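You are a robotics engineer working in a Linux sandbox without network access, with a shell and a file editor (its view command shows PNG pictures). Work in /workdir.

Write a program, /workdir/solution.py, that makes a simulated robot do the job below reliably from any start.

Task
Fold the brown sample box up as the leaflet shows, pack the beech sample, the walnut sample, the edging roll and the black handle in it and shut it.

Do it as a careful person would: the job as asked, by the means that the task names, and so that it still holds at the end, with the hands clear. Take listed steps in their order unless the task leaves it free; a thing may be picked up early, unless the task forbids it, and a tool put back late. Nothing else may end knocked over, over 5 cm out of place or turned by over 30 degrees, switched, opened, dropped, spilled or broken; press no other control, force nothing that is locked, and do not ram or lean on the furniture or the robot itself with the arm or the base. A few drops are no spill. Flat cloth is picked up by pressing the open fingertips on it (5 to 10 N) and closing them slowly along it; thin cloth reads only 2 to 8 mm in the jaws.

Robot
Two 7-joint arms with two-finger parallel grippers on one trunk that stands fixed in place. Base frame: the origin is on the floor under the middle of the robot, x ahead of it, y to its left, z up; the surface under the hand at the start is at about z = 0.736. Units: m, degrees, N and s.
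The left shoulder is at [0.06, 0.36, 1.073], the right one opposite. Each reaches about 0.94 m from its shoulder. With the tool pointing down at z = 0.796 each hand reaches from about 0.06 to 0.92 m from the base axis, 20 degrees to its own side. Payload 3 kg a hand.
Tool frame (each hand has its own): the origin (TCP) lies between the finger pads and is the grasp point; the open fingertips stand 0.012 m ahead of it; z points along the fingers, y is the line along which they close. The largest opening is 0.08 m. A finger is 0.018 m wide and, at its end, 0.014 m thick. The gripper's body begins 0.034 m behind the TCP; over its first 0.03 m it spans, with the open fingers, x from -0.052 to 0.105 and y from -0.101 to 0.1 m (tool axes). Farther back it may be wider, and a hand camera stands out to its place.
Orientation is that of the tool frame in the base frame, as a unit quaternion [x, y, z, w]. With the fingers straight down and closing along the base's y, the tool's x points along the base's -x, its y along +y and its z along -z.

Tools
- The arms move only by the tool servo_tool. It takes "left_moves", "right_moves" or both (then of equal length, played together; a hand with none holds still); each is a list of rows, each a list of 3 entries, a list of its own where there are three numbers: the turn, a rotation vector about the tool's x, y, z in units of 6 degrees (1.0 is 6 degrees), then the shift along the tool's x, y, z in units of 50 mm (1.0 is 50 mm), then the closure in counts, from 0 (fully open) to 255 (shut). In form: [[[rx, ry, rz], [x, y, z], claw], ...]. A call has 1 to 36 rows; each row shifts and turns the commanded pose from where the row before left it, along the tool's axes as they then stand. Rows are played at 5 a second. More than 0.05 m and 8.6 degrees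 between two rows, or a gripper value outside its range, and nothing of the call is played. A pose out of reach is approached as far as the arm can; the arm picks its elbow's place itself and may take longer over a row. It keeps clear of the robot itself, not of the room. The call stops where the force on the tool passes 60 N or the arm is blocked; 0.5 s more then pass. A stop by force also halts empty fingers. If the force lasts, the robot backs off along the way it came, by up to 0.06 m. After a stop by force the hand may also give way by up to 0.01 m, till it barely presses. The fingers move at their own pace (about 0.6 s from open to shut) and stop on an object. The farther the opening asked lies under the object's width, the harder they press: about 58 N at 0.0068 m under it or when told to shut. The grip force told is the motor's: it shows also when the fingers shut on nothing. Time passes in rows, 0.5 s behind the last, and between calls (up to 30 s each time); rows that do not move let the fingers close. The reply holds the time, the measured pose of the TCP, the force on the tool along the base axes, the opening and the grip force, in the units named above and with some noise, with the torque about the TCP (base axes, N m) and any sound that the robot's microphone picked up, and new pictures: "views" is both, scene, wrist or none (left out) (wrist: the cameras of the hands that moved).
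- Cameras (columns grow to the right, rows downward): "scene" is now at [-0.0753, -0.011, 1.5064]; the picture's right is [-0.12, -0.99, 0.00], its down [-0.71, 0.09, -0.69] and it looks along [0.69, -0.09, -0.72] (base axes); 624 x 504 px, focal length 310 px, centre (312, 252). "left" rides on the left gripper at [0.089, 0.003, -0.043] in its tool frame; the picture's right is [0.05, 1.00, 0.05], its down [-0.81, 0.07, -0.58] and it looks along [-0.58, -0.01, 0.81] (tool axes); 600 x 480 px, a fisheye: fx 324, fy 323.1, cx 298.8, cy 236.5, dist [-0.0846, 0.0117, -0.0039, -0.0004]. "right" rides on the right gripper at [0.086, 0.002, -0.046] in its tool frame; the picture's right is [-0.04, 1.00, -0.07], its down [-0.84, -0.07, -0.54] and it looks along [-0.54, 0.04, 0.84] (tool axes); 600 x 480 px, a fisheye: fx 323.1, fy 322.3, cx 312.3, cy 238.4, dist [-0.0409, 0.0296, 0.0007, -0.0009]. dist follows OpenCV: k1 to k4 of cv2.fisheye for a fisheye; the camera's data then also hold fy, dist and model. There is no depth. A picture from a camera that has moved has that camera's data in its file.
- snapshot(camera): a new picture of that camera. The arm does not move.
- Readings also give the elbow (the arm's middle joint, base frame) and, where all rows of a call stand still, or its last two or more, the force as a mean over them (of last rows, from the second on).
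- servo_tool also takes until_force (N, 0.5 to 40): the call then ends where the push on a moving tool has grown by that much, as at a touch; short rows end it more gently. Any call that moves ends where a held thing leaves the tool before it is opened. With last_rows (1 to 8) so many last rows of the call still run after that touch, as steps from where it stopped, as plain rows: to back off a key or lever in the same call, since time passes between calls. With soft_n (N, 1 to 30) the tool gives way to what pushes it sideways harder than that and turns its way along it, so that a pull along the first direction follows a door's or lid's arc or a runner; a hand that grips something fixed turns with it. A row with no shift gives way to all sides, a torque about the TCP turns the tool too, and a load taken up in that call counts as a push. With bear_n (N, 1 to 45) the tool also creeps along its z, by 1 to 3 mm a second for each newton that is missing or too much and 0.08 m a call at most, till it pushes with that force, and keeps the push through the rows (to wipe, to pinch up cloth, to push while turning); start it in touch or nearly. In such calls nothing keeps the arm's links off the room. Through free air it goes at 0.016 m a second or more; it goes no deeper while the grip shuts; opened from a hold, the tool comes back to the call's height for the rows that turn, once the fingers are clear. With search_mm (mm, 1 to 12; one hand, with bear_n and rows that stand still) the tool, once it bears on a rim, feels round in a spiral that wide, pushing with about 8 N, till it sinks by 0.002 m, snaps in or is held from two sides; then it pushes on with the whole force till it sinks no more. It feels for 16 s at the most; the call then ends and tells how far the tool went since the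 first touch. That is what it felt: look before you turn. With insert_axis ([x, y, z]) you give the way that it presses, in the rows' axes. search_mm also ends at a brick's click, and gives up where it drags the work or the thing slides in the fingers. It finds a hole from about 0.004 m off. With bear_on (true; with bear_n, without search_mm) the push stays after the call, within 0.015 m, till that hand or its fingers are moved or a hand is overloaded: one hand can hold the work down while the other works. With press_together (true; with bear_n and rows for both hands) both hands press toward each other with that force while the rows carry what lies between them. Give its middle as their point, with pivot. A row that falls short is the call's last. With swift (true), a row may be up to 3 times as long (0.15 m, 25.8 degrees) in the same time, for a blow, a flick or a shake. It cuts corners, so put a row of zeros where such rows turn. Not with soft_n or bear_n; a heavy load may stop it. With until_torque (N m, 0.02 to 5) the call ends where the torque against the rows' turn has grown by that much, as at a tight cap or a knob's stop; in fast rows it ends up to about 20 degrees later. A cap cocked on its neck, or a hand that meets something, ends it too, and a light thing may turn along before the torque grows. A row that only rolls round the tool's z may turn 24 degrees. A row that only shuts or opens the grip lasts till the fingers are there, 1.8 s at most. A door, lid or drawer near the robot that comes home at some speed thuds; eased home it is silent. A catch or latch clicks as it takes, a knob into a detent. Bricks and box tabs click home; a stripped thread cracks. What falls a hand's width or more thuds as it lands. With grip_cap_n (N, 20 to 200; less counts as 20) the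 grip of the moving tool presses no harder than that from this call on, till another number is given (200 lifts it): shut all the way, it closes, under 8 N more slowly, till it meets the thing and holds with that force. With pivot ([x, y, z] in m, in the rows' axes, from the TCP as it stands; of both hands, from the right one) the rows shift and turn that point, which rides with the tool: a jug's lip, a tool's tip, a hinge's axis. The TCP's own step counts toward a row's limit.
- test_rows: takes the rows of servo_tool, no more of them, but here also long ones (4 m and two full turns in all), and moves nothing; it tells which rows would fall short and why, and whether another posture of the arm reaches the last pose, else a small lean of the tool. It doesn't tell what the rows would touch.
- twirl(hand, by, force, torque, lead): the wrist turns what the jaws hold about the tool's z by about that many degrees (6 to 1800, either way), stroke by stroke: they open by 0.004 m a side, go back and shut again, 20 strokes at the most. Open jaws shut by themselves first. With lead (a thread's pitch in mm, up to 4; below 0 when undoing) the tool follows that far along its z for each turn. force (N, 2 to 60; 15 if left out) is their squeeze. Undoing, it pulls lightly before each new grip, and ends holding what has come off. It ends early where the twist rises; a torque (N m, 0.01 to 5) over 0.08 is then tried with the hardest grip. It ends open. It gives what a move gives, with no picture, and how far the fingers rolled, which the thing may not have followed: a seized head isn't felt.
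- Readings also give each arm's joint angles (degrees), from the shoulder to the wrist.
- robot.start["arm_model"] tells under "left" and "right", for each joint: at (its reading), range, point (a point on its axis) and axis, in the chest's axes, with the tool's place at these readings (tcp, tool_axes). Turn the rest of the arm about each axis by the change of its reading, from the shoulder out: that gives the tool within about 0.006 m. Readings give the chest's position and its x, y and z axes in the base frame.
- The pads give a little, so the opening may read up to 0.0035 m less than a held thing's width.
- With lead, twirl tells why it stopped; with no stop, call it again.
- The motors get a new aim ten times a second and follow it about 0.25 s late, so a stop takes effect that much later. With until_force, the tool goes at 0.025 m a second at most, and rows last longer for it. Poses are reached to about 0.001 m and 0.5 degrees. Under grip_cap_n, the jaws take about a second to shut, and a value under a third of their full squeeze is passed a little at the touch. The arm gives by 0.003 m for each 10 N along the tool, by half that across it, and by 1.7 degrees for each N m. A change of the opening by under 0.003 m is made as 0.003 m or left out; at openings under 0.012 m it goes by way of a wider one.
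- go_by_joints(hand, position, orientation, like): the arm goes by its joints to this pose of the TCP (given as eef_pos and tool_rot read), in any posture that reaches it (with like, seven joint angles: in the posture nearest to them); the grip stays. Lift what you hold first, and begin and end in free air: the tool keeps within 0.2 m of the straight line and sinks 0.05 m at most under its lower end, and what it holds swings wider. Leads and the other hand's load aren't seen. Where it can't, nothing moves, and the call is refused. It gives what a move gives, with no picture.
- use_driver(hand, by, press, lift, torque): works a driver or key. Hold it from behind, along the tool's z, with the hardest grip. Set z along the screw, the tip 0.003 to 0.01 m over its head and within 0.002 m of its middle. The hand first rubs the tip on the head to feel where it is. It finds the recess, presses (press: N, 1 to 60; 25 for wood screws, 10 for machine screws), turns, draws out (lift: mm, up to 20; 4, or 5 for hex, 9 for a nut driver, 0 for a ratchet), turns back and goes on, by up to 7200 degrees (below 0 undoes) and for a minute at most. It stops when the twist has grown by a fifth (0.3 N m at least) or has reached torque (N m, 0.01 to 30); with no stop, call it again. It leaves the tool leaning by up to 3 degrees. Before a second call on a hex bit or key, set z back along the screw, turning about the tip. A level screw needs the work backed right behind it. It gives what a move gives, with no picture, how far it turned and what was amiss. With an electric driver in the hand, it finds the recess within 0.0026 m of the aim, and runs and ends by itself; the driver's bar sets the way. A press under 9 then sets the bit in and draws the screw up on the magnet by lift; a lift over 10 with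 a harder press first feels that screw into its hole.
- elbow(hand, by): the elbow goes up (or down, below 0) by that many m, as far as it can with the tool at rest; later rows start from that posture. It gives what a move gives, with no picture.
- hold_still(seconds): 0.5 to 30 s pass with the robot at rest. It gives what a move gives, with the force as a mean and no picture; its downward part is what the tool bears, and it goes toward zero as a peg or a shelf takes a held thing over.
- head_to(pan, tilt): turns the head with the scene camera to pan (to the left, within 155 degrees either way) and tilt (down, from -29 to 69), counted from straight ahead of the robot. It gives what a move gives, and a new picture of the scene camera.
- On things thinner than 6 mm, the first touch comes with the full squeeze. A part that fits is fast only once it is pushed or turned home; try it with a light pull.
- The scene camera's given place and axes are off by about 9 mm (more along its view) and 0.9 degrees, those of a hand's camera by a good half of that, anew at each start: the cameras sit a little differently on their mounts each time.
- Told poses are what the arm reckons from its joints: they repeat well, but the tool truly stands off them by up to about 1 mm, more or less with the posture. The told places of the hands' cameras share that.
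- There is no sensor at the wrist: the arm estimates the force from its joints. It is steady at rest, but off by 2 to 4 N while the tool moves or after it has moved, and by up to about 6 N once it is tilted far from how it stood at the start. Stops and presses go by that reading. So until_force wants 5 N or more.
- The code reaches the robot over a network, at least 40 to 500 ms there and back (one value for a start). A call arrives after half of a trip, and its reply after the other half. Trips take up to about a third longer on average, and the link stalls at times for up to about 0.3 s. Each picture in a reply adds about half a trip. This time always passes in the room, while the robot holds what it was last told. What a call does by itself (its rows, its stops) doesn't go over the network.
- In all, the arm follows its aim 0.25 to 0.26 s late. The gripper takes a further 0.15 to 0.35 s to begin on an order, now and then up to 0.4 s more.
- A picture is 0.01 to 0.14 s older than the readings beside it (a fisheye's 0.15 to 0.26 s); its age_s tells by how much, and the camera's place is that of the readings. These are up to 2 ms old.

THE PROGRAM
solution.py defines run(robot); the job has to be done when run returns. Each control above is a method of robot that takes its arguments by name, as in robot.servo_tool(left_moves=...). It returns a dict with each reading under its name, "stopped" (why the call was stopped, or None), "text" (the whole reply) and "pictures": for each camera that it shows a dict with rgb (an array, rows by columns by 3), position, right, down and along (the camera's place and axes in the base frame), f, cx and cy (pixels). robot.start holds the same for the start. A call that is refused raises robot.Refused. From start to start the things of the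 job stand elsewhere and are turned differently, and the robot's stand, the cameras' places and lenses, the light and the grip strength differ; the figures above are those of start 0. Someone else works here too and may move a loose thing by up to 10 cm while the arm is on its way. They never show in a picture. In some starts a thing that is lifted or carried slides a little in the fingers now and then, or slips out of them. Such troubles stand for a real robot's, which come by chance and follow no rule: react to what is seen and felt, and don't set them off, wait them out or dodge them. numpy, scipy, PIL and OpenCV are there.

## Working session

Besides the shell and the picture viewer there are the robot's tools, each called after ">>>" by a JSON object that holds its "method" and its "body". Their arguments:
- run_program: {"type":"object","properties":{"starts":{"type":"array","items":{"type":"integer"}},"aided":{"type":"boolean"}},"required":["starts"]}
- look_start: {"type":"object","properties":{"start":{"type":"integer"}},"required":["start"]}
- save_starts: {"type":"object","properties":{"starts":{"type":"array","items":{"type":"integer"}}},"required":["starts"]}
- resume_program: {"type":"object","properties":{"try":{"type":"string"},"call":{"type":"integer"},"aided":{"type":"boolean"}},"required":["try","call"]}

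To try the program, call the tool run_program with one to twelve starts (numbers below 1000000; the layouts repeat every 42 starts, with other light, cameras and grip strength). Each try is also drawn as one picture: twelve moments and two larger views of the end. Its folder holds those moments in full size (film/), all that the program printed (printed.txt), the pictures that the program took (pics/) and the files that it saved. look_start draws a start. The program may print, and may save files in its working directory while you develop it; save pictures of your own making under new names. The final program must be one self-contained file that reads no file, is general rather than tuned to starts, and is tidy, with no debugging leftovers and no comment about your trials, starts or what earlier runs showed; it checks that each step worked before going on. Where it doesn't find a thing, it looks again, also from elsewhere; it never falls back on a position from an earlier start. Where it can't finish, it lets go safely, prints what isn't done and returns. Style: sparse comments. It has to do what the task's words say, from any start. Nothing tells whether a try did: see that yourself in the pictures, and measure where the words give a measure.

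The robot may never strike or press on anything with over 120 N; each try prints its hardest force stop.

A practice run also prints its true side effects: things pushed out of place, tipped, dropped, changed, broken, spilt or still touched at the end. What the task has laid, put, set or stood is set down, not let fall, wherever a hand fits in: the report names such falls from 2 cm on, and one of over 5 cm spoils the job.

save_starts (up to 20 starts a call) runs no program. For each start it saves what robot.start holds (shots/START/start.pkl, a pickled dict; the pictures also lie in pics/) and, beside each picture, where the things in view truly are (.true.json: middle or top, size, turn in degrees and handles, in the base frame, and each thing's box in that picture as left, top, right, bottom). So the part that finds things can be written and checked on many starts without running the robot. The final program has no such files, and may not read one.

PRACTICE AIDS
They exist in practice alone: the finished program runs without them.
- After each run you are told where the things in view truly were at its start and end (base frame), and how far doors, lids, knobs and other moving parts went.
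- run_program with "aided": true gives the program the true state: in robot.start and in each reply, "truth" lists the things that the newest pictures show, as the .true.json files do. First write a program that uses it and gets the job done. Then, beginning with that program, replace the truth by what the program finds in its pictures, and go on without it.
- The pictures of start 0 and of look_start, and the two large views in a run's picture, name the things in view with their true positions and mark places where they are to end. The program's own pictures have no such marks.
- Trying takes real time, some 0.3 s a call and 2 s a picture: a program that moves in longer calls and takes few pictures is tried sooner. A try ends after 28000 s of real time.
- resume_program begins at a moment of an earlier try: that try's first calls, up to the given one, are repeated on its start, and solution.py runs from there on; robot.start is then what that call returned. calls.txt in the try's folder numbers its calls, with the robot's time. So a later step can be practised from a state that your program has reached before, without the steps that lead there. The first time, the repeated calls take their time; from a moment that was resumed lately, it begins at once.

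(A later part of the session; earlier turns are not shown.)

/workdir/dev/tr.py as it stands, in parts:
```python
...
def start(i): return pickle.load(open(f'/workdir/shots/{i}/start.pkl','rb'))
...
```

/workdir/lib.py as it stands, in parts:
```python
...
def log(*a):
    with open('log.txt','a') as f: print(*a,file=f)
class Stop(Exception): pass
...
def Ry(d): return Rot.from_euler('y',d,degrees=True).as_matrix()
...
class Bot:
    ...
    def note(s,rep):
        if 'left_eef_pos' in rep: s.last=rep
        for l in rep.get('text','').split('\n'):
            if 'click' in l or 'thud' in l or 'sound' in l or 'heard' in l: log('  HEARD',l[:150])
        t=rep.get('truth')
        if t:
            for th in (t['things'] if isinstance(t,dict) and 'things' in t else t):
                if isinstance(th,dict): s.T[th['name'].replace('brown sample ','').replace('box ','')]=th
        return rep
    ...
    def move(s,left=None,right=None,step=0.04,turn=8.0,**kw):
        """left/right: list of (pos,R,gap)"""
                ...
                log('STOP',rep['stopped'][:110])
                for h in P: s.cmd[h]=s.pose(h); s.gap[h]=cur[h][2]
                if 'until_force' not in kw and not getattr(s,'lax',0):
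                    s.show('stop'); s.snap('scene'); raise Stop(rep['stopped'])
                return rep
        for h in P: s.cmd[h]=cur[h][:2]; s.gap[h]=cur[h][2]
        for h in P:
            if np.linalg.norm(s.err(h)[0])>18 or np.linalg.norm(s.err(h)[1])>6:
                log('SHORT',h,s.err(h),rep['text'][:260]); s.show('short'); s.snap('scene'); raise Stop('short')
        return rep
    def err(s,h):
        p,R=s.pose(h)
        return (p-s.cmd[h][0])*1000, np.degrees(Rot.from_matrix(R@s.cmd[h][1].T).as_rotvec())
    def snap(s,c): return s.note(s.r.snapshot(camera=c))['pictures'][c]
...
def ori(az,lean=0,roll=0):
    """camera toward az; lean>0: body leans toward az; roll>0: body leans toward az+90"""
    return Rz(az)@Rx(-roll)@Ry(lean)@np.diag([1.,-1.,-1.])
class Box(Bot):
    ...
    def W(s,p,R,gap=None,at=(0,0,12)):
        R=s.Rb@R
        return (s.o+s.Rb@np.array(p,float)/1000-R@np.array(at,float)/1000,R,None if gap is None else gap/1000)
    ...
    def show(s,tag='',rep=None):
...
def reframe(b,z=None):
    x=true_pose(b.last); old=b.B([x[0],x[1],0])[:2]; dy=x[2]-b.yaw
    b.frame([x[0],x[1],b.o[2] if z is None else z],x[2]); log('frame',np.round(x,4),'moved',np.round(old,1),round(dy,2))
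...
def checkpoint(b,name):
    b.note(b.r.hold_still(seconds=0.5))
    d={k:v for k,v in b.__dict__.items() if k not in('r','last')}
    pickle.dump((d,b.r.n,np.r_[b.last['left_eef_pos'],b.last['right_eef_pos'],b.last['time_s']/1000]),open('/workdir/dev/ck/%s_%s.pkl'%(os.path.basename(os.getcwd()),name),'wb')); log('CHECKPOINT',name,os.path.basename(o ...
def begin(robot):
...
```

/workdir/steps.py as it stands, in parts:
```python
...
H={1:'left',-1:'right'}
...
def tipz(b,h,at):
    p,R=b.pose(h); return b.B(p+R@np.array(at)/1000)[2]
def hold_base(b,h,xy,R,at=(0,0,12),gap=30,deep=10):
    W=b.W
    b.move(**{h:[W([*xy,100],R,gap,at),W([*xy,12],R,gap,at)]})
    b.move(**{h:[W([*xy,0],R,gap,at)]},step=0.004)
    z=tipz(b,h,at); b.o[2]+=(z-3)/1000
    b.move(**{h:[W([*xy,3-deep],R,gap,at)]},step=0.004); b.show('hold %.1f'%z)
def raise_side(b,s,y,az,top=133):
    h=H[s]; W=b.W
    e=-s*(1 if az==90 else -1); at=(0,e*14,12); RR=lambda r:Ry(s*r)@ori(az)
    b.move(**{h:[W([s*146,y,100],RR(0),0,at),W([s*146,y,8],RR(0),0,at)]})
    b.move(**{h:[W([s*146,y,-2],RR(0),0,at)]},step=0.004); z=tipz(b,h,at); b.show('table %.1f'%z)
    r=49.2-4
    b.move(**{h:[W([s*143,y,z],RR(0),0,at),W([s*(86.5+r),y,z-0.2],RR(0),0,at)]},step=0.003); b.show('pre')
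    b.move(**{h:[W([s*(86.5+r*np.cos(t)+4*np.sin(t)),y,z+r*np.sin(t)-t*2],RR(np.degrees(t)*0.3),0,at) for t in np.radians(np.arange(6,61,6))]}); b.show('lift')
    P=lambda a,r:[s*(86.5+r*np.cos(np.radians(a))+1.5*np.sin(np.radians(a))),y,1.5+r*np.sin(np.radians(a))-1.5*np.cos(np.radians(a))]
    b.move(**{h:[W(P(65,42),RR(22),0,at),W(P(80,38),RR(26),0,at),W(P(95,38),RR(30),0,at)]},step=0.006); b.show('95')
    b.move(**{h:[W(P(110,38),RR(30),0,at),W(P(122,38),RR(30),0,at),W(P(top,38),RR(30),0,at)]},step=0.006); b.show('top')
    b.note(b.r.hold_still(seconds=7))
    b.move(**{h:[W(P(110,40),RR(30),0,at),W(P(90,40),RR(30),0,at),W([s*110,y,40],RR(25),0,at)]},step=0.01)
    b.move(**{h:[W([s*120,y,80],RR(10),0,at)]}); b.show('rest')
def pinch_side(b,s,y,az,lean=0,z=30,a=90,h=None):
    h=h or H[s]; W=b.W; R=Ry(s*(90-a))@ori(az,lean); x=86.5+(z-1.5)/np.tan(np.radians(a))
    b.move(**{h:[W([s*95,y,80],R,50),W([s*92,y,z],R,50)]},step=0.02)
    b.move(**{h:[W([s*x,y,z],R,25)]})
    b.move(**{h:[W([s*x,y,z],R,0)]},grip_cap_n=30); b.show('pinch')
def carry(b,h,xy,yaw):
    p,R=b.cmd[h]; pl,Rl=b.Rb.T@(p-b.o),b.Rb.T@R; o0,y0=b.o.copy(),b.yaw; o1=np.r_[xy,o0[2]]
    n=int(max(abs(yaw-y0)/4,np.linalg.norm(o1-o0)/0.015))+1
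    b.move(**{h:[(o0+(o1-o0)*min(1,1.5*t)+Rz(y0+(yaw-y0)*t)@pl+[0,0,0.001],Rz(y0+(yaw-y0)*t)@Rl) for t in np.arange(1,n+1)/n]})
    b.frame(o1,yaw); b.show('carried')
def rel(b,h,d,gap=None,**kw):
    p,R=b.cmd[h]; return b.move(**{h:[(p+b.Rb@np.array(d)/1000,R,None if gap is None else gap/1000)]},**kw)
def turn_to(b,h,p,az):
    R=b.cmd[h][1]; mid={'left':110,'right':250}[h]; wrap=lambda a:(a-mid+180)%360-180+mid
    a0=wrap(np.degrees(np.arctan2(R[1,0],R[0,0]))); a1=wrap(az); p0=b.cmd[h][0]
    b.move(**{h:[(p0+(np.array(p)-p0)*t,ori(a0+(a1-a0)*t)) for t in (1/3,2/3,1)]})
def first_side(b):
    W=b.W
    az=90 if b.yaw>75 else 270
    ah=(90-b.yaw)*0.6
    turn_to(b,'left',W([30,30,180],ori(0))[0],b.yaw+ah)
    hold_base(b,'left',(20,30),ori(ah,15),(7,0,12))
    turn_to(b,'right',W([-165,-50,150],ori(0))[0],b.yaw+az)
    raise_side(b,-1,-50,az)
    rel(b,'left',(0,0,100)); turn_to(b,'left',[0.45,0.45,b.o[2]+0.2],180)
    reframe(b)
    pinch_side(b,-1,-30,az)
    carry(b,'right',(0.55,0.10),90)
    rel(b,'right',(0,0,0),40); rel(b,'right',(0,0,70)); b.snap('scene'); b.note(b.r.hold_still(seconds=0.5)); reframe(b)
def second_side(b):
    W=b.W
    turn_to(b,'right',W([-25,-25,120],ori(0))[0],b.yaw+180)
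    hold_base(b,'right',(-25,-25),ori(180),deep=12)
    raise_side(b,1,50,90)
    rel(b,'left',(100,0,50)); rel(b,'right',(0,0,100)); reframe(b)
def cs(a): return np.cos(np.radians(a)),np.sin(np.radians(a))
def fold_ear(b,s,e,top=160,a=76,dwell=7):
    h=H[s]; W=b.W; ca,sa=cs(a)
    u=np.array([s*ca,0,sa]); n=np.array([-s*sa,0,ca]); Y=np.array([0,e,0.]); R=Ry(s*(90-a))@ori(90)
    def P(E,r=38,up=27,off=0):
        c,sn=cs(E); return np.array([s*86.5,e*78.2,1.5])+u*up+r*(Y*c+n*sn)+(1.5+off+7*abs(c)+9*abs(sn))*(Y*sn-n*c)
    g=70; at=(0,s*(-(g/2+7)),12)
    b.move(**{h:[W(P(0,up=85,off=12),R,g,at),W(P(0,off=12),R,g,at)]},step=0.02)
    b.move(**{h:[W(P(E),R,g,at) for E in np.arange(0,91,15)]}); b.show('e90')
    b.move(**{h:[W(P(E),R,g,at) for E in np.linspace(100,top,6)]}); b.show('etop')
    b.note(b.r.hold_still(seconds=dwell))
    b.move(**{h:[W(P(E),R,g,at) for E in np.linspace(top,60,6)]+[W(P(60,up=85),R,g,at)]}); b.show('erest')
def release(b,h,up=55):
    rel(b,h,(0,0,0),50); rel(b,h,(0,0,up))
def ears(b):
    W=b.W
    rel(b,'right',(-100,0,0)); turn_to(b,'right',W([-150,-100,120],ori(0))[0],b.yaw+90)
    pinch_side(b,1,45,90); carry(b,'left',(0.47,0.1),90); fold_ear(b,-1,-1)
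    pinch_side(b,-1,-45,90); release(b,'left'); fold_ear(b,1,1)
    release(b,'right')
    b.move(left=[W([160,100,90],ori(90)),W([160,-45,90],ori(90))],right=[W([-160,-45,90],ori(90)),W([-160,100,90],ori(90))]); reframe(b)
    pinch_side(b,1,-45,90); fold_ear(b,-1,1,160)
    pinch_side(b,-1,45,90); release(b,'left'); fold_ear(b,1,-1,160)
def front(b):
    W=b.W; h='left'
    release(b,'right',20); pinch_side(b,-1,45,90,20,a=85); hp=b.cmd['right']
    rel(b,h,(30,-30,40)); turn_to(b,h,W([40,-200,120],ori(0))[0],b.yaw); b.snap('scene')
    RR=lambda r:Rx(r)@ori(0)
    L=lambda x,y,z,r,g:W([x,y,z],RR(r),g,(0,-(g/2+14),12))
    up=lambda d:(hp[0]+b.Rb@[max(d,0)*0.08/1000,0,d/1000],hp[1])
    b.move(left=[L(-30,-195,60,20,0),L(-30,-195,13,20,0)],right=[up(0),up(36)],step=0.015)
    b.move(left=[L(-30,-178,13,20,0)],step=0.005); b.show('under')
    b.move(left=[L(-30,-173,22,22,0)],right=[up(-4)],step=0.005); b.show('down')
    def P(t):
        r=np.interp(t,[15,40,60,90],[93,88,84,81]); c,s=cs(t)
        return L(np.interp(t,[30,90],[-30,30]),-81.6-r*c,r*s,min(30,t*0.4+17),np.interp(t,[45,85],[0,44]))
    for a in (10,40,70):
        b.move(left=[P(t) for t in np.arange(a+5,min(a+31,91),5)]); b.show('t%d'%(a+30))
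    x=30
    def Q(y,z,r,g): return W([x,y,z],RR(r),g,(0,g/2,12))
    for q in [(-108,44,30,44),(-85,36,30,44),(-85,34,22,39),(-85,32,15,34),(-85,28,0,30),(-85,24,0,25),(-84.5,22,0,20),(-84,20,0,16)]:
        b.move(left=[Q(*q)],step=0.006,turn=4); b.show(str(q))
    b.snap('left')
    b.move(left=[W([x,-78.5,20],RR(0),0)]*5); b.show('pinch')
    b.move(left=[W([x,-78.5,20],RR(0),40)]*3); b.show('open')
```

>>> {"method": "resume_program", "body": {"try": "022_start7", "call": 85, "aided": true}}

```text
start 7: the program ran to its end; ended at 225 s after 20 calls; force stops 1, the hardest at 70 N; side effects: sb box inner is still touched; sb box left side is still touched; picture: runs/024_start7/film.png
truly, at the start (base frame, m): brown sample box middle [0.569, 0.203, 0.751], turned 99.0 degrees; beech sample middle [0.769, -0.117, 0.759], turned -88.0 degrees; brown sample box inside top [0.567, 0.203, 0.752], turned 99.0 degrees; walnut sample middle [0.618, -0.124, 0.759], turned -23.0 degrees; edging roll middle [0.514, -0.207, 0.759], turned 138.0 degrees; black handle middle [0.734, -0.243, 0.756], turned 36.0 degrees; brown sample box right front ear middle [0.657, 0.33, 0.751], turned to -0.0 degrees (shut 90.0, open 0.0); brown sample box right side middle [0.551, 0.313, 0.751], turned to 0.0 degrees (shut 90.0, open 0.0); brown sample box front wall middle [0.674, 0.22, 0.751], turned to -0.0 degrees (shut 90.0, open 0.0); brown sample box wall top middle [0.701, 0.225, 0.751], turned to -0.0 degrees (shut 90.0, open 0.0); brown sample box inner wall middle [0.728, 0.229, 0.751], turned to 0.0 degrees (shut 90.0, open 0.0); brown sample box right back ear middle [0.446, 0.296, 0.751], turned to 0.0 degrees (shut 90.0, open 0.0); brown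 sample box back wall middle [0.464, 0.186, 0.751], turned to -0.0 degrees (shut 90.0, open 0.0); brown sample box left front ear middle [0.693, 0.111, 0.751], turned to -0.0 degrees (shut 90.0, open 0.0); brown sample box left side middle [0.587, 0.093, 0.751], turned to 0.0 degrees (shut 90.0, open 0.0); brown sample box left back ear middle [0.482, 0.077, 0.751], turned to 0.0 degrees (shut 90.0, open 0.0)
truly, at the end (base frame, m): brown sample box middle [0.467, 0.107, 0.751], turned 91.0 degrees; beech sample middle [0.769, -0.117, 0.759], turned -88.0 degrees; brown sample box inside top [0.465, 0.107, 0.752], turned 91.0 degrees; walnut sample middle [0.618, -0.124, 0.759], turned -23.0 degrees; edging roll middle [0.514, -0.207, 0.759], turned 138.0 degrees; black handle middle [0.734, -0.243, 0.756], turned 36.0 degrees; brown sample box wall top middle [0.545, 0.109, 0.801], turned to 73.7 degrees (shut 90.0, open 0.0); brown sample box inner wall middle [0.517, 0.108, 0.804], turned to 10.3 degrees (shut 90.0, open 0.0); brown sample box left back ear middle [0.391, 0.044, 0.778], turned to 90.7 degrees (shut 90.0, open 0.0); brown sample box front wall middle [0.548, 0.109, 0.776], turned to 90.8 degrees (shut 90.0, open 0.0); brown sample box left side middle [0.469, 0.019, 0.776], turned to 85.4 degrees (shut 90.0, open 0.0); brown sample box right front ear middle [0.531, 0.172, 0.778], turned to 115.9 degrees (shut 90.0, open 0.0); brown sample box left front ear middle [0.538, 0.048, 0.778], turned to 106.8 degrees (shut 90.0, open 0.0); brown sample box right side middle [0.465, 0.196, 0.776], turned to 84.3 degrees (shut 90.0, open 0.0); brown sample box back wall middle [0.361, 0.104, 0.751], turned to 0.0 degrees (shut 90.0, open 0.0); brown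 sample box right back ear middle [0.387, 0.167, 0.778], turned to 90.2 degrees (shut 90.0, open 0.0)
truly, parts that move: brown sample box right front ear turns from 90 (shut) to 0 (open) degrees: -0 at the start, -0 to 125.3 on the way, 115.9 at the end; brown sample box right side turns from 90 (shut) to 0 (open) degrees: 0 at the start, 0 to 84.3 on the way, 84.3 at the end; brown sample box front wall turns from 90 (shut) to 0 (open) degrees: -0 at the start, -1 to 94.9 on the way, 90.8 at the end; brown sample box wall top turns from 90 (shut) to 0 (open) degrees: -0 at the start, -1.4 to 74.4 on the way, 73.7 at the end; brown sample box inner wall turns from 90 (shut) to 0 (open) degrees: 0 at the start, -1.4 to 12.1 on the way, 10.3 at the end; brown sample box right back ear turns from 90 (shut) to 0 (open) degrees: 0 at the start, 0 to 90.4 on the way, 90.2 at the end; brown sample box back wall turns from 90 (shut) to 0 (open) degrees: -0 at the start, -0.7 to 0.1 on the way, 0 at the end; brown sample box left front ear turns from 90 (shut) to 0 (open) degrees: -0 at the start, -0 to 147.4 on the way, 106.8 at the end
```

```bash
cd /workdir; dev/p 1 | tail -22
```

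```text
== /workdir/runs/024_start7
resumed 022_start7_ears.pkl
pinch t201 Ls=85
under t210 Ls=75 T=-1 I=-1 box 2 3 23 y0 t10 l:e 1.1 -2.0 1.3 l:F 2 -6 -1 r:e 0.5 2.1 0.8 r:F 0 4 -0
down t212 Ls=85 F=11 T=7 I=7 box 2 3 2 y0 t0 r:e 1.0 1.9 4.8 r:F -1 5 10
t40 t214 F=32 T=11 I=10 l:e -0.3 0.0 0.7 r:F 1 2 8
t70 t216 F=64 T=6 I=6 box 4 4 2 y1 t0 l:F -1 -3 0
t100 t218 F=85 T=5 I=4 r:e 1.5 0.9 4.7
(-108, 44, 30, 44) t219 Ls=83 Rfe=101 Lfe=132 F=94 T=20 I=12 l:e -0.1 -2.0 2.6 l:F 2 -5 3
(-85, 36, 30, 44) t221 Rs=75 Rfe=118 Lfe=147 F=95 T=54 l:e -0.3 -2.6 3.8
(-85, 34, 22, 39) t222 Rs=81 Rfe=124 Lfe=138 T=66 l:e -0.3 -1.1 7.8 l:F 3 -1 18
(-85, 32, 15, 34) t223 Rs=84 Rfe=125 Lfe=127 F=93 T=74 I=9 l:e -0.5 -0.4 12.6 l:F 5 6 30
STOP stopped in row 4 (left hand): the force on the tool passed its limit at 70 N (the readings are from after the 
stop t225 Ls=85 Rfe=116 Lfe=107 F=91 I=10 l:e 0.0 0.0 0.0 l:F 2 2 9 r:e 3.0 0.6 4.6 r:F -2 4 9
```

```bash
cd /workdir; python3 - <<'E'
s=open('steps.py').read()
a=s.index("def raise_side("); e=s.index("def pinch_side(")
s=s[:a]+"""def raise_side(b,s,y,az,top=161,h=None):
    h=h or H[s]; W=b.W
    e=-s*(1 if az==90 else -1); at=(0,e*14,12); RR=lambda r:Ry(s*r)@ori(az)
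    L=lambda x,z,r=0:W([s*x,y,z],RR(r),0,at)
    b.move(**{h:[L(146,100),L(146,8)]})
    b.move(**{h:[L(146,-2)]},step=0.004); z=tipz(b,h,at); b.show('table %.1f'%z)
    r=49.2-4
    b.move(**{h:[L(143,z-0.5),L(86.5+r,z-1.2)]},step=0.003); b.show('pre')
    A=lambda t,r:L(86.5+r*cs(t)[0]+3*cs(t)[1],z-1.2+r*cs(t)[1],t*0.15)
    b.move(**{h:[A(t,r) for t in np.arange(6,49,6)]+[A(48,r)]*8}); b.show('lift')
    b.move(**{h:[A(36,r+2),A(26,r+6),L(142,12,8),L(140,7,12)]}); b.show('set')
    P=lambda a,r,ro:L(86.5+r*cs(a)[0]+1.5*cs(a)[1],1.5+r*cs(a)[1]-1.5*cs(a)[0],ro)
    b.move(**{h:[L(130,8,15),P(20,40,18),P(35,38,22),P(50,38,24),P(65,38,24),P(80,38,26),P(95,38,28)]},step=0.006); b.show('95')
    b.move(**{h:[P(110,38,28),P(125,38,28),P(140,38,24)]},step=0.006); b.show('140')
    b.move(**{h:[P(150,39,22),P(top,40,20)]},step=0.004); b.show('top')
    b.note(b.r.hold_still(seconds=7))
    b.move(**{h:[P(140,40,24),P(120,40,26),P(100,40,26),P(80,40,26),L(105,40,25)]},step=0.01)
    b.move(**{h:[L(115,80,10)]}); b.show('rest')
"""+s[e:]
s=s.replace("""    turn_to(b,'right',W([-25,-25,120],ori(0))[0],b.yaw+180)
    hold_base(b,'right',(-25,-25),ori(180),deep=12)""","""    turn_to(b,'right',W([-35,-40,120],ori(0))[0],b.yaw+180)
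    hold_base(b,'right',(-35,-40),ori(180),deep=12)""").replace("raise_side(b,1,50,90)","raise_side(b,1,55,90)")
s=s.replace("carry(b,'right',(0.55,0.10),90)","carry(b,'right',(0.47,0.10),90)").replace(" carry(b,'left',(0.47,0.1),90);","")
s=s.replace("top=160,a=76","top=156,a=85").replace("pinch_side(b,-1,45,90,20,a=85)","pinch_side(b,-1,45,90,20)")
s=s.replace("[W([s*95,y,80],R,50),W([s*92,y,z],R,50)]","[W([s*90,y,80],R,50),W([s*88,y,z],R,50)]")
open('steps.py','w').write(s)
E
cat > solution.py <<'E'
import sys
sys.path.insert(0,'/workdir')
from steps import *
def run(robot):
    b=begin(robot)
    try:
        first_side(b); second_side(b); checkpoint(b,'s2')
        b.snap('scene'); ears(b); reframe(b); checkpoint(b,'ears')
        front(b); rel(b,'left',(0,0,80)); release(b,'right'); b.show('end'); checkpoint(b,'front'); b.snap('scene'); b.snap('left')
    except Stop: pass
E
```

```text
(no output)
```

>>> {"method": "run_program", "body": {"starts": [40], "aided": true}}

```text
start 40: the program ran to its end; ended at 189 s after 78 calls; force stops 0; side effects: sb box right side is still touched; picture: runs/025_start40/film.png
truly, at the start (base frame, m): brown sample box middle [0.54, -0.037, 0.733], turned 81.0 degrees; beech sample middle [0.827, -0.225, 0.74], turned 172.0 degrees; brown sample box inside top [0.538, -0.037, 0.735], turned 81.0 degrees; walnut sample middle [0.571, -0.335, 0.74], turned -32.0 degrees; edging roll middle [0.662, -0.399, 0.741], turned -72.0 degrees; black handle middle [0.83, -0.351, 0.738], turned -22.0 degrees; brown sample box right front ear middle [0.663, 0.057, 0.733], turned to -0.0 degrees (shut 90.0, open 0.0); brown sample box front wall middle [0.645, -0.053, 0.733], turned to -0.0 degrees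 (shut 90.0, open 0.0); brown sample box wall top middle [0.673, -0.057, 0.733], turned to -0.0 degrees (shut 90.0, open 0.0); brown sample box inner wall middle [0.7, -0.061, 0.733], turned to -0.0 degrees (shut 90.0, open 0.0); brown sample box right side middle [0.556, 0.073, 0.733], turned to 0.0 degrees (shut 90.0, open 0.0); brown sample box left front ear middle [0.63, -0.163, 0.733], turned to -0.0 degrees (shut 90.0, open 0.0); brown sample box left side middle [0.523, -0.147, 0.733], turned to 0.0 degrees (shut 90.0, open 0.0); aerial coupler middle [0.507, -0.64, 0.751], turned -94.0 degrees; brown sample box right back ear middle [0.452, 0.088, 0.733], turned to 0.0 degrees (shut 90.0, open 0.0); leaflet middle [0.969, 0.043, 0.865], turned -93.0 degrees
truly, at the end (base frame, m): brown sample box middle [0.487, 0.093, 0.734], turned 91.0 degrees; beech sample middle [0.827, -0.225, 0.74], turned 172.0 degrees; brown sample box inside top [0.485, 0.093, 0.735], turned 91.0 degrees; walnut sample middle [0.571, -0.335, 0.74], turned -32.0 degrees; edging roll middle [0.662, -0.399, 0.741], turned -72.0 degrees; black handle middle [0.83, -0.351, 0.738], turned -22.0 degrees; brown sample box right side middle [0.485, 0.179, 0.758], turned to 90.1 degrees (shut 90.0, open 0.0); brown sample box right front ear middle [0.589, 0.195, 0.758], turned to -27.1 degrees (shut 90.0, open 0.0); brown sample box left back ear middle [0.412, 0.029, 0.761], turned to 92.8 degrees (shut 90.0, open 0.0); brown sample box left side middle [0.489, 0.003, 0.758], turned to 82.4 degrees (shut 90.0, open 0.0); brown sample box front wall middle [0.593, 0.095, 0.734], turned to 0.2 degrees (shut 90.0, open 0.0); brown sample box right back ear middle [0.408, 0.15, 0.758],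 turned to 91.1 degrees (shut 90.0, open 0.0); brown sample box wall top middle [0.621, 0.096, 0.734], turned to 0.4 degrees (shut 90.0, open 0.0); brown sample box back wall middle [0.381, 0.09, 0.734], turned to 0.0 degrees (shut 90.0, open 0.0); brown sample box inner wall middle [0.649, 0.096, 0.734], turned to 0.3 degrees (shut 90.0, open 0.0); brown sample box left front ear middle [0.566, 0.034, 0.762], turned to 91.8 degrees (shut 90.0, open 0.0)
truly, parts that move: brown sample box right front ear turns from 90 (shut) to 0 (open) degrees: -0 at the start, -55.1 to 0.1 on the way, -27.1 at the end; brown sample box front wall turns from 90 (shut) to 0 (open) degrees: -0 at the start, -0 to 0.6 on the way, 0.2 at the end; brown sample box wall top turns from 90 (shut) to 0 (open) degrees: -0 at the start, -0 to 0.4 on the way, 0.4 at the end; brown sample box inner wall turns from 90 (shut) to 0 (open) degrees: -0 at the start, -0 to 0.3 on the way, 0.3 at the end; brown sample box right side turns from 90 (shut) to 0 (open) degrees: 0 at the start, 0 to 153.6 on the way, 90.1 at the end; brown sample box left front ear turns from 90 (shut) to 0 (open) degrees: -0 at the start, -51 to 155.7 on the way, 91.8 at the end; brown sample box left side turns from 90 (shut) to 0 (open) degrees: 0 at the start, 0 to 152.4 on the way, 82.4 at the end; brown sample box right back ear turns from 90 (shut) to 0 (open) degrees: 0 at the start, -55 to 154.8 on the way, 91.1 at the end
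```

```bash
cd /workdir; dev/p 1
```

```text
== /workdir/runs/025_start40
box [ 0.54  -0.037 81.528]
hold 2.6 t8 Rs=0 Ls=0 Rfe=-0 Lfe=-0 Rbe=0 Lbe=0 F=0 T=-0 B=0 L=-0 box 0 0 0 y-1 t0 l:e 0.5 -0.7 9.7 l:F 4 5 23 r:e -0.1 0.5 0.2 r:F -1 -0 1
table 0.1 t14 r:e -0.0 -0.2 2.1 r:F 1 3 4
pre t16 r:e -2.6 -0.0 1.4 r:F -8 2 5
lift t20 Ls=42 r:F -8 1 1
set t22 Ls=19 r:e -0.5 -0.2 0.2 r:F -1 0 1
95 t26 Ls=91 I=-0 l:e 0.4 -1.8 9.6 r:e -1.1 -0.9 2.1
140 t28 Ls=135 Lfe=-1 Lbe=-1 r:F -5 1 4
top t29 Ls=145 Lfe=-22 Lbe=-22 r:e -4.4 -1.2 7.1 r:F -13 3 14
rest t41 Ls=90 Lfe=-26 Lbe=-26 r:e -0.8 -0.1 -0.2 r:F -0 -0 -0
frame [ 0.541  -0.0367 81.8692] moved [ 0.5 -0.8] 0.34
pinch t52 l:e 0.1 0.2 0.3 l:F -0 -1 1 r:g2.9
carried t55 Ls=93 Rbe=3 B=3 box -8 -13 5 y1 t3 r:e -5.3 -11.7 5.8 r:F -11 -21 5
frame [ 0.4854  0.0927 90.4282] moved [ -7.3 -15.4] 0.43
hold 3.0 t68 Ls=90 Rbe=1 B=0 box 0 0 0 y-0 t0 r:e 0.1 -0.4 11.8 r:F -8 10 26
table -0.4 t72 l:e 0.3 0.2 1.6
pre t74 l:e 2.7 0.4 1.4 l:F 12 0 9
lift t78 Rs=42 l:F 10 -1 4
set t80 Rs=19 l:e 0.1 0.5 0.3 l:F 3 -1 -0
95 t83 Rs=90 l:e 1.6 -0.3 1.5 l:F 6 -3 3
140 t85 Rs=135 Rbe=-1
top t87 Rs=146 Rfe=-23 Rbe=-23 l:e 5.1 -0.4 5.7 l:F 18 4 15
rest t99 Rs=90 Rfe=-28 Rbe=-28 l:e -0.3 0.9 0.1 l:F -1 -1 0 r:e 0.1 -1.4 12.0 r:F -6 6 26
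frame [ 0.486   0.0926 90.927 ] moved [-0.1 -0.6] 0.5
CHECKPOINT s2 025_start40 call 44
pinch t117 Rw=0 l:e 0.4 -0.3 -0.0 l:F 3 -1 2 l:g2.9 r:e -0.5 -1.0 0.4 r:F -0 1 1
e90 t121 Ls=92 Lfe=89
etop t123 Ls=85 Lfe=156
erest t133 Ls=83 Lfe=92 l:F -1 -0 -1
pinch t139 Ls=90 r:g2.9
e90 t148 Rs=92 Ls=91 Rbe=89 box -1 -1 1 y0 t0 l:F 3 1 -2
etop t150 Rs=87 Ls=90 Rfe=-27 Rbe=155 l:F 0 -0 2
erest t160 Rs=83 Rbe=91 l:F -0 -4 -0
frame [ 0.4864  0.0927 90.9972] moved [ 0.1 -0.4] 0.07
pinch t171 Rs=90 Lw=1 l:g2.9
e90 t175 Ls=92 Lbe=89 l:F 1 -1 -0 r:e 0.5 -0.3 0.3
etop t177 Ls=85 Lbe=158 r:e 0.4 -1.3 0.9
erest t187 Ls=82 Lbe=93 r:e -0.3 -0.3 0.1
SHORT right (array([-27.2363, -11.7422,  53.1   ]), array([2.2903, 0.1345, 0.0341])) time_s: 188.4
left_eef_pos: [0.5297, 0.1803, 0.7751]
left_tool_rot: [-0.01, 1.0, 0.001, -0.001]
left_force: [0.7, 0.6, 0.2]
left_wrist_torque: [0.05, 0.16, 0.22]
left_finger_gap: 0.0029
left_finger_force: 28.1
left_joint angles: [-114.0, -35.7, 140.7, 131.3, 4
short t188 r:e -11.3 27.4 53.1
```

View /workdir/runs/025_start40/film.png

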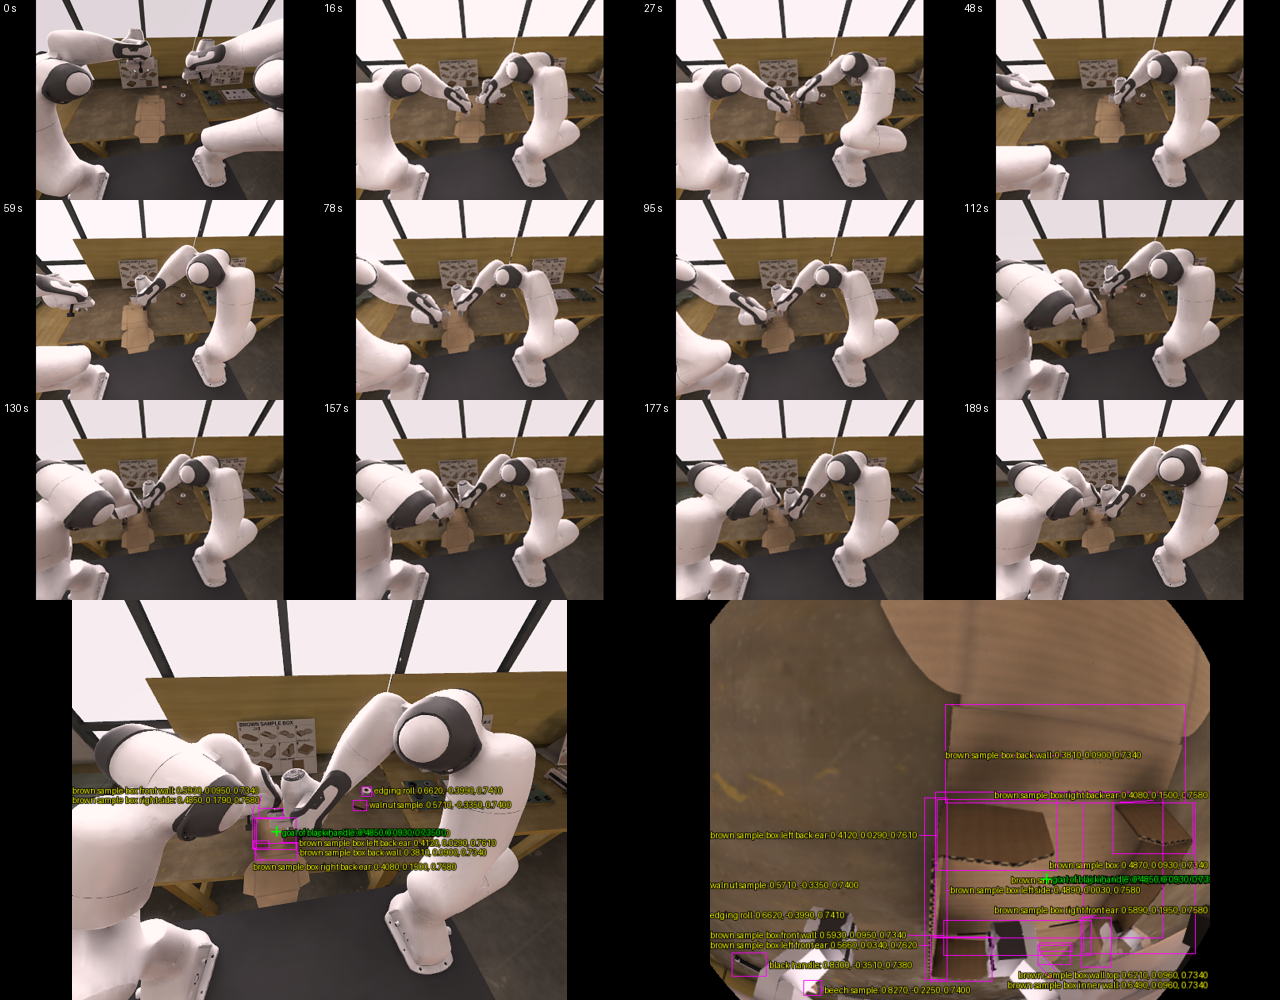

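```bash
cd /workdir; tail -4 runs/025_start40/calls.txt; cat > solution.py <<'E'
import sys
sys.path.insert(0,'/workdir')
from steps import *
def run(robot):
    log(robot.start['text'])
    log(robot.test_rows(right_moves=[[[0,0,0],[-0.54,0.23,0],100],[[0,0,0],[0,0,1.0],100]])['text'])
E
```

```text
75 184.6 s hold_still
76 187.1 s servo_tool
77 188.4 s servo_tool
78 188.7 s snapshot
```

>>> {"method": "resume_program", "body": {"try": "025_start40", "call": 77}}

```text
start 40: the program ran to its end; ended at 189 s after 1 calls; force stops 0; side effects: sb box right side is still touched; picture: runs/026_start40/film.png
truly, at the start (base frame, m): brown sample box middle [0.54, -0.037, 0.733], turned 81.0 degrees; beech sample middle [0.827, -0.225, 0.74], turned 172.0 degrees; brown sample box inside top [0.538, -0.037, 0.735], turned 81.0 degrees; walnut sample middle [0.571, -0.335, 0.74], turned -32.0 degrees; edging roll middle [0.662, -0.399, 0.741], turned -72.0 degrees; black handle middle [0.83, -0.351, 0.738], turned -22.0 degrees; brown sample box right front ear middle [0.663, 0.057, 0.733], turned to -0.0 degrees (shut 90.0, open 0.0); brown sample box front wall middle [0.645, -0.053, 0.733], turned to -0.0 degrees (shut 90.0, open 0.0); brown sample box wall top middle [0.673, -0.057, 0.733], turned to -0.0 degrees (shut 90.0, open 0.0); brown sample box inner wall middle [0.7, -0.061, 0.733], turned to -0.0 degrees (shut 90.0, open 0.0); brown sample box right side middle [0.556, 0.073, 0.733], turned to 0.0 degrees (shut 90.0, open 0.0); brown sample box left front ear middle [0.63, -0.163, 0.733], turned to -0.0 degrees (shut 90.0, open 0.0); brown sample box left side middle [0.523, -0.147, 0.733], turned to 0.0 degrees (shut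 90.0, open 0.0); aerial coupler middle [0.507, -0.64, 0.751], turned -94.0 degrees; brown sample box right back ear middle [0.452, 0.088, 0.733], turned to 0.0 degrees (shut 90.0, open 0.0); leaflet middle [0.969, 0.043, 0.865], turned -93.0 degrees
truly, at the end (base frame, m): brown sample box middle [0.487, 0.093, 0.734], turned 91.0 degrees; beech sample middle [0.827, -0.225, 0.74], turned 172.0 degrees; brown sample box inside top [0.485, 0.093, 0.735], turned 91.0 degrees; walnut sample middle [0.571, -0.335, 0.74], turned -32.0 degrees; edging roll middle [0.662, -0.399, 0.741], turned -72.0 degrees; black handle middle [0.83, -0.351, 0.738], turned -22.0 degrees; brown sample box right side middle [0.485, 0.179, 0.758], turned to 90.1 degrees (shut 90.0, open 0.0); brown sample box right front ear middle [0.589, 0.195, 0.758], turned to -27.1 degrees (shut 90.0, open 0.0); brown sample box left back ear middle [0.412, 0.029, 0.761], turned to 92.8 degrees (shut 90.0, open 0.0); brown sample box left side middle [0.489, 0.003, 0.758], turned to 82.4 degrees (shut 90.0, open 0.0); brown sample box front wall middle [0.593, 0.095, 0.734], turned to 0.2 degrees (shut 90.0, open 0.0); brown sample box right back ear middle [0.408, 0.15, 0.758], turned to 91.1 degrees (shut 90.0, open 0.0); brown sample box wall top middle [0.621, 0.096, 0.734], turned to 0.4 degrees (shut 90.0, open 0.0); brown sample box back wall middle [0.381, 0.09, 0.734], turned to 0.0 degrees (shut 90.0, open 0.0); brown sample box inner wall middle [0.649, 0.096, 0.734], turned to 0.3 degrees (shut 90.0, open 0.0); brown sample box left front ear middle [0.566, 0.034, 0.762], turned to 91.8 degrees (shut 90.0, open 0.0)
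truly, parts that move: brown sample box right front ear turns from 90 (shut) to 0 (open) degrees: -0 at the start, -55.1 to 0.1 on the way, -27.1 at the end; brown sample box front wall turns from 90 (shut) to 0 (open) degrees: -0 at the start, -0 to 0.6 on the way, 0.2 at the end; brown sample box wall top turns from 90 (shut) to 0 (open) degrees: -0 at the start, -0 to 0.4 on the way, 0.4 at the end; brown sample box inner wall turns from 90 (shut) to 0 (open) degrees: -0 at the start, -0 to 0.3 on the way, 0.3 at the end; brown sample box right side turns from 90 (shut) to 0 (open) degrees: 0 at the start, 0 to 153.6 on the way, 90.1 at the end; brown sample box left front ear turns from 90 (shut) to 0 (open) degrees: -0 at the start, -51 to 155.7 on the way, 91.8 at the end; brown sample box left side turns from 90 (shut) to 0 (open) degrees: 0 at the start, 0 to 152.4 on the way, 82.4 at the end; brown sample box right back ear turns from 90 (shut) to 0 (open) degrees: 0 at the start, -55 to 154.8 on the way, 91.1 at the end
```

```bash
cd /workdir; dev/p 1
```

```text
== /workdir/runs/026_start40
time_s: 188.4
left_eef_pos: [0.5298, 0.1801, 0.7751]
left_tool_rot: [-0.01, 1.0, 0.001, -0.001]
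left_force: [0.7, 0.6, 0.2]
left_wrist_torque: [0.05, 0.16, 0.22]
left_finger_gap: 0.0029
left_finger_force: 27.6
left_joint angles: [-114.0, -35.7, 140.7, 131.3, 49.6, 29.0, -12.3]
left_elbow: [0.2039, 0.1659, 1.293]
right_eef_pos: [0.4156, -0.0079, 0.8275]
right_tool_rot: [-0.009, 1.0, 0.02, -0.001]
right_force: [-1.6, 0.7, 1.3]
right_wrist_torque: [-0.16, -0.23, 0.09]
right_finger_gap: 0.0499
right_finger_force: 0.1
right_joint angles: [14.2, 20.4, 27.6, 137.6, -18.5, 24.0, 56.1]
right_elbow: [0.224, -0.279, 1.344]
right hand out of reach, approached as far as the arm can: row 3 (row 3: the arm would meet the other arm; short by 0.014 m and 1.0 degrees)
right joints allow a turn about the tool's z of: [0.0, -100.0]
chest position: [-0.0001, -0.0, 1.0729]
chest axes: [[1.0, 0.0, 0.0], [0.0, 1.0, 0.0], [0.0, 0.0, 1.0]]
head pan, tilt: [-9.6, 46.5]
right hand would fall short: row 1 (row 1: the arm would meet the other arm; short by 0.029 m and 0.0 degrees; no clear posture reaches the last pose from here; it does with the tool turned by [10.0, 11.0, 0.0] degrees about the base axes)
```

```bash
cd /workdir; python3 - <<'E'
s=open('lib.py').read()
s=s.replace("log('SHORT',h,s.err(h),rep['text'][:260])","log('SHORT',h,[l[:170] for l in rep['text'].split('\\n') if 'reach' in l or 'joint ang' in l])")
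s=s.replace("            if 'click' in l or","            if 'out of reach' in l: log('  ',l[:10],l[58:170])\n            if 'click' in l or")
open('lib.py','w').write(s)
s=open('steps.py').read()
s=s.replace("        b.move(left=[Q(*q)],step=0.006,turn=4); b.show(str(q))","        b.move(left=[Q(*q)],step=0.006,turn=4); b.show(str(q))\n        if b.err('left')[0][2]>9: b.snap('left'); b.snap('right'); raise Stop('jam')")
open('steps.py','w').write(s)
E
cat > solution.py <<'E'
import sys
sys.path.insert(0,'/workdir')
from steps import *
def run(robot):
    b=begin(robot)
    try:
        front(b); rel(b,'left',(0,0,80)); release(b,'right'); b.show('end'); checkpoint(b,'front'); b.snap('scene'); b.snap('left')
    except Stop: pass
E
```

```text
(no output)
```

>>> {"method": "resume_program", "body": {"try": "022_start7", "call": 85, "aided": true}}

```text
start 7: the program ran to its end; ended at 226 s after 20 calls; force stops 0; side effects: sb box inner is still touched; sb box left side is still touched; picture: runs/027_start7/film.png
truly, at the start (base frame, m): brown sample box middle [0.569, 0.203, 0.751], turned 99.0 degrees; beech sample middle [0.769, -0.117, 0.759], turned -88.0 degrees; brown sample box inside top [0.567, 0.203, 0.752], turned 99.0 degrees; walnut sample middle [0.618, -0.124, 0.759], turned -23.0 degrees; edging roll middle [0.514, -0.207, 0.759], turned 138.0 degrees; black handle middle [0.734, -0.243, 0.756], turned 36.0 degrees; brown sample box right front ear middle [0.657, 0.33, 0.751], turned to -0.0 degrees (shut 90.0, open 0.0); brown sample box right side middle [0.551, 0.313, 0.751], turned to 0.0 degrees (shut 90.0, open 0.0); brown sample box front wall middle [0.674, 0.22, 0.751], turned to -0.0 degrees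 (shut 90.0, open 0.0); brown sample box wall top middle [0.701, 0.225, 0.751], turned to -0.0 degrees (shut 90.0, open 0.0); brown sample box inner wall middle [0.728, 0.229, 0.751], turned to 0.0 degrees (shut 90.0, open 0.0); brown sample box right back ear middle [0.446, 0.296, 0.751], turned to 0.0 degrees (shut 90.0, open 0.0); brown sample box back wall middle [0.464, 0.186, 0.751], turned to -0.0 degrees (shut 90.0, open 0.0); brown sample box left front ear middle [0.693, 0.111, 0.751], turned to -0.0 degrees (shut 90.0, open 0.0); brown sample box left side middle [0.587, 0.093, 0.751], turned to 0.0 degrees (shut 90.0, open 0.0); brown sample box left back ear middle [0.482, 0.077, 0.751], turned to 0.0 degrees (shut 90.0, open 0.0)
truly, at the end (base frame, m): brown sample box middle [0.467, 0.107, 0.751], turned 91.0 degrees; beech sample middle [0.769, -0.117, 0.759], turned -88.0 degrees; brown sample box inside top [0.465, 0.107, 0.752], turned 91.0 degrees; walnut sample middle [0.618, -0.124, 0.759], turned -23.0 degrees; edging roll middle [0.514, -0.207, 0.759], turned 138.0 degrees; black handle middle [0.734, -0.243, 0.756], turned 36.0 degrees; brown sample box wall top middle [0.547, 0.108, 0.8], turned to 88.6 degrees (shut 90.0, open 0.0); brown sample box inner wall middle [0.52, 0.108, 0.798], turned to 9.5 degrees (shut 90.0, open 0.0); brown sample box front wall middle [0.55, 0.108, 0.776], turned to 87.6 degrees (shut 90.0, open 0.0); brown sample box left back ear middle [0.39, 0.047, 0.775], turned to 90.7 degrees (shut 90.0, open 0.0); brown sample box left side middle [0.468, 0.02, 0.776], turned to 90.0 degrees (shut 90.0, open 0.0); brown sample box right front ear middle [0.529, 0.169, 0.775], turned to 121.9 degrees (shut 90.0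, open 0.0); brown sample box left front ear middle [0.545, 0.051, 0.776], turned to 91.1 degrees (shut 90.0, open 0.0); brown sample box right side middle [0.466, 0.193, 0.776], turned to 91.7 degrees (shut 90.0, open 0.0); brown sample box back wall middle [0.361, 0.105, 0.751], turned to 0.1 degrees (shut 90.0, open 0.0); brown sample box right back ear middle [0.388, 0.164, 0.775], turned to 90.3 degrees (shut 90.0, open 0.0)
truly, parts that move: brown sample box right front ear turns from 90 (shut) to 0 (open) degrees: -0 at the start, -0 to 125.2 on the way, 121.9 at the end; brown sample box right side turns from 90 (shut) to 0 (open) degrees: 0 at the start, 0 to 91.7 on the way, 91.7 at the end; brown sample box front wall turns from 90 (shut) to 0 (open) degrees: -0 at the start, -0.9 to 91.5 on the way, 87.6 at the end; brown sample box wall top turns from 90 (shut) to 0 (open) degrees: -0 at the start, -1 to 88.6 on the way, 88.6 at the end; brown sample box inner wall turns from 90 (shut) to 0 (open) degrees: 0 at the start, -0.7 to 11.6 on the way, 9.5 at the end; brown sample box right back ear turns from 90 (shut) to 0 (open) degrees: 0 at the start, 0 to 90.4 on the way, 90.3 at the end; brown sample box back wall turns from 90 (shut) to 0 (open) degrees: -0 at the start, -0.5 to 0.1 on the way, 0.1 at the end; brown sample box left front ear turns from 90 (shut) to 0 (open) degrees: -0 at the start, -0 to 114 on the way, 91.1 at the end
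```

```bash
cd /workdir; dev/p 1 | tail -22
```

```text
== /workdir/runs/027_start7
resumed 022_start7_ears.pkl
pinch t201
under t210 Ls=81 F=1 box 3 5 18 y0 t9 l:e 1.7 -2.1 1.6 l:F 2 -8 -1 r:e 0.4 2.6 0.9 r:F -2 5 -1 r:g2.2
down t213 Ls=91 F=8 T=8 I=7 box 2 4 2 y0 t0 l:e 1.2 -2.7 2.7 r:e 2.7 2.5 10.7 r:F -4 10 26
t40 t215 F=27 T=18 I=11 l:e 0.4 -0.0 0.8 l:F -1 -4 -1
t70 t217 F=62 T=12 I=6
t100 t218 F=83 T=11 I=4
(-108, 44, 30, 44) t220 Rfe=100 Lfe=111 F=91 T=27 I=12 l:e 0.5 -2.0 1.8 l:F 0 -7 1 r:F -4 7 27
(-85, 36, 30, 44) t222 Rs=76 Rfe=116 Lfe=114 T=61 box 4 4 2 y1 t0 l:e -0.1 -1.6 3.6 l:F 2 -6 4
(-85, 34, 22, 39) t223 Rs=85 Rfe=122 Lfe=106 T=74 l:e -0.1 0.0 5.8 l:F 2 0 11
(-85, 32, 15, 34) t224 Rs=92 Rfe=125 Lfe=91 F=90 T=85 I=10 l:e -0.6 1.2 8.8 l:F 3 7 21 l:g36.3 r:F -2 5 23
SHORT left ['left_joint angles: [-21.1, 34.4, 43.7, 127.0, -41.8, 35.5, -36.7]', 'right_joint angles: [72.4, 27.3, -26.6, 137.3, -35.2, 5.5, 84.5]']
short t225 Rfe=122 F=88 T=88 I=10 l:e -0.5 1.6 21.3 l:F 10 11 55
```

```bash
cd /workdir; python3 - <<'E'
s=open('steps.py').read()
s=s.replace("for t in (1/3,2/3,1)]})\n","for t in (1/3,2/3,1)]}); elbow(b,h)\ndef elbow(b,h):\n    try: b.note(b.r.elbow(hand=h,by=0.2))\n    except b.r.Refused as e: log('elbow refused',str(e)[:80])\n    log('  elbow',h[0],np.round(b.last[h+'_joint angles']).astype(int))\n")
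s=s.replace("carry(b,'right',(0.47,0.10),90)","carry(b,'right',(0.53,0.14),102)")
s=s.replace("W([-160,100,90],ori(90))]); reframe(b)","W([-160,100,90],ori(90))]); elbow(b,'left'); elbow(b,'right'); reframe(b)")
s=s.replace("    pinch_side(b,1,45,90); fold_ear(b,-1,-1)","    elbow(b,'left'); pinch_side(b,1,45,90); fold_ear(b,-1,-1,150)").replace("fold_ear(b,-1,1,160)","fold_ear(b,-1,1)").replace("fold_ear(b,1,-1,160)","fold_ear(b,1,-1,150)")
s=s.replace("[W(P(0,up=85,off=12),R,g,at),W(P(0,off=12),R,g,at)]","[W(P(-30,up=85,off=8),R,g,at),W(P(-30,off=8),R,g,at)]").replace("np.arange(0,91,15)","np.arange(-30,91,15)")
s=s.replace("""    release(b,'right',20); pinch_side(b,-1,45,90,20); hp=b.cmd['right']
    rel(b,h,(30,-30,40));""","""    b.move(left=[W([110,-45,85],ori(90,0,-15),0,(0,-14,12)),W([110,-45,38],ori(90,0,-15),0,(0,-14,12)),W([86.5,-45,38],ori(90,0,-15),0,(0,-14,12))],step=0.01); b.show('nudge')
    rel(b,h,(30,0,0)); rel(b,h,(30,-80,90))
    release(b,'right',20); pinch_side(b,-1,45,90,20); carry(b,'right',(0.50,0.14),128); reframe(b); hp=b.cmd['right']
   """)
open('steps.py','w').write(s)
E
cat > solution.py <<'E'
import sys
sys.path.insert(0,'/workdir')
from steps import *
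def run(robot):
    b=begin(robot)
    try:
        first_side(b); second_side(b); checkpoint(b,'s2')
        b.snap('scene'); ears(b); reframe(b); checkpoint(b,'ears')
        front(b); rel(b,'left',(0,0,80)); release(b,'right'); b.show('end'); checkpoint(b,'front'); b.snap('scene'); b.snap('left')
    except Stop: pass
E
```

```text
(no output)
```

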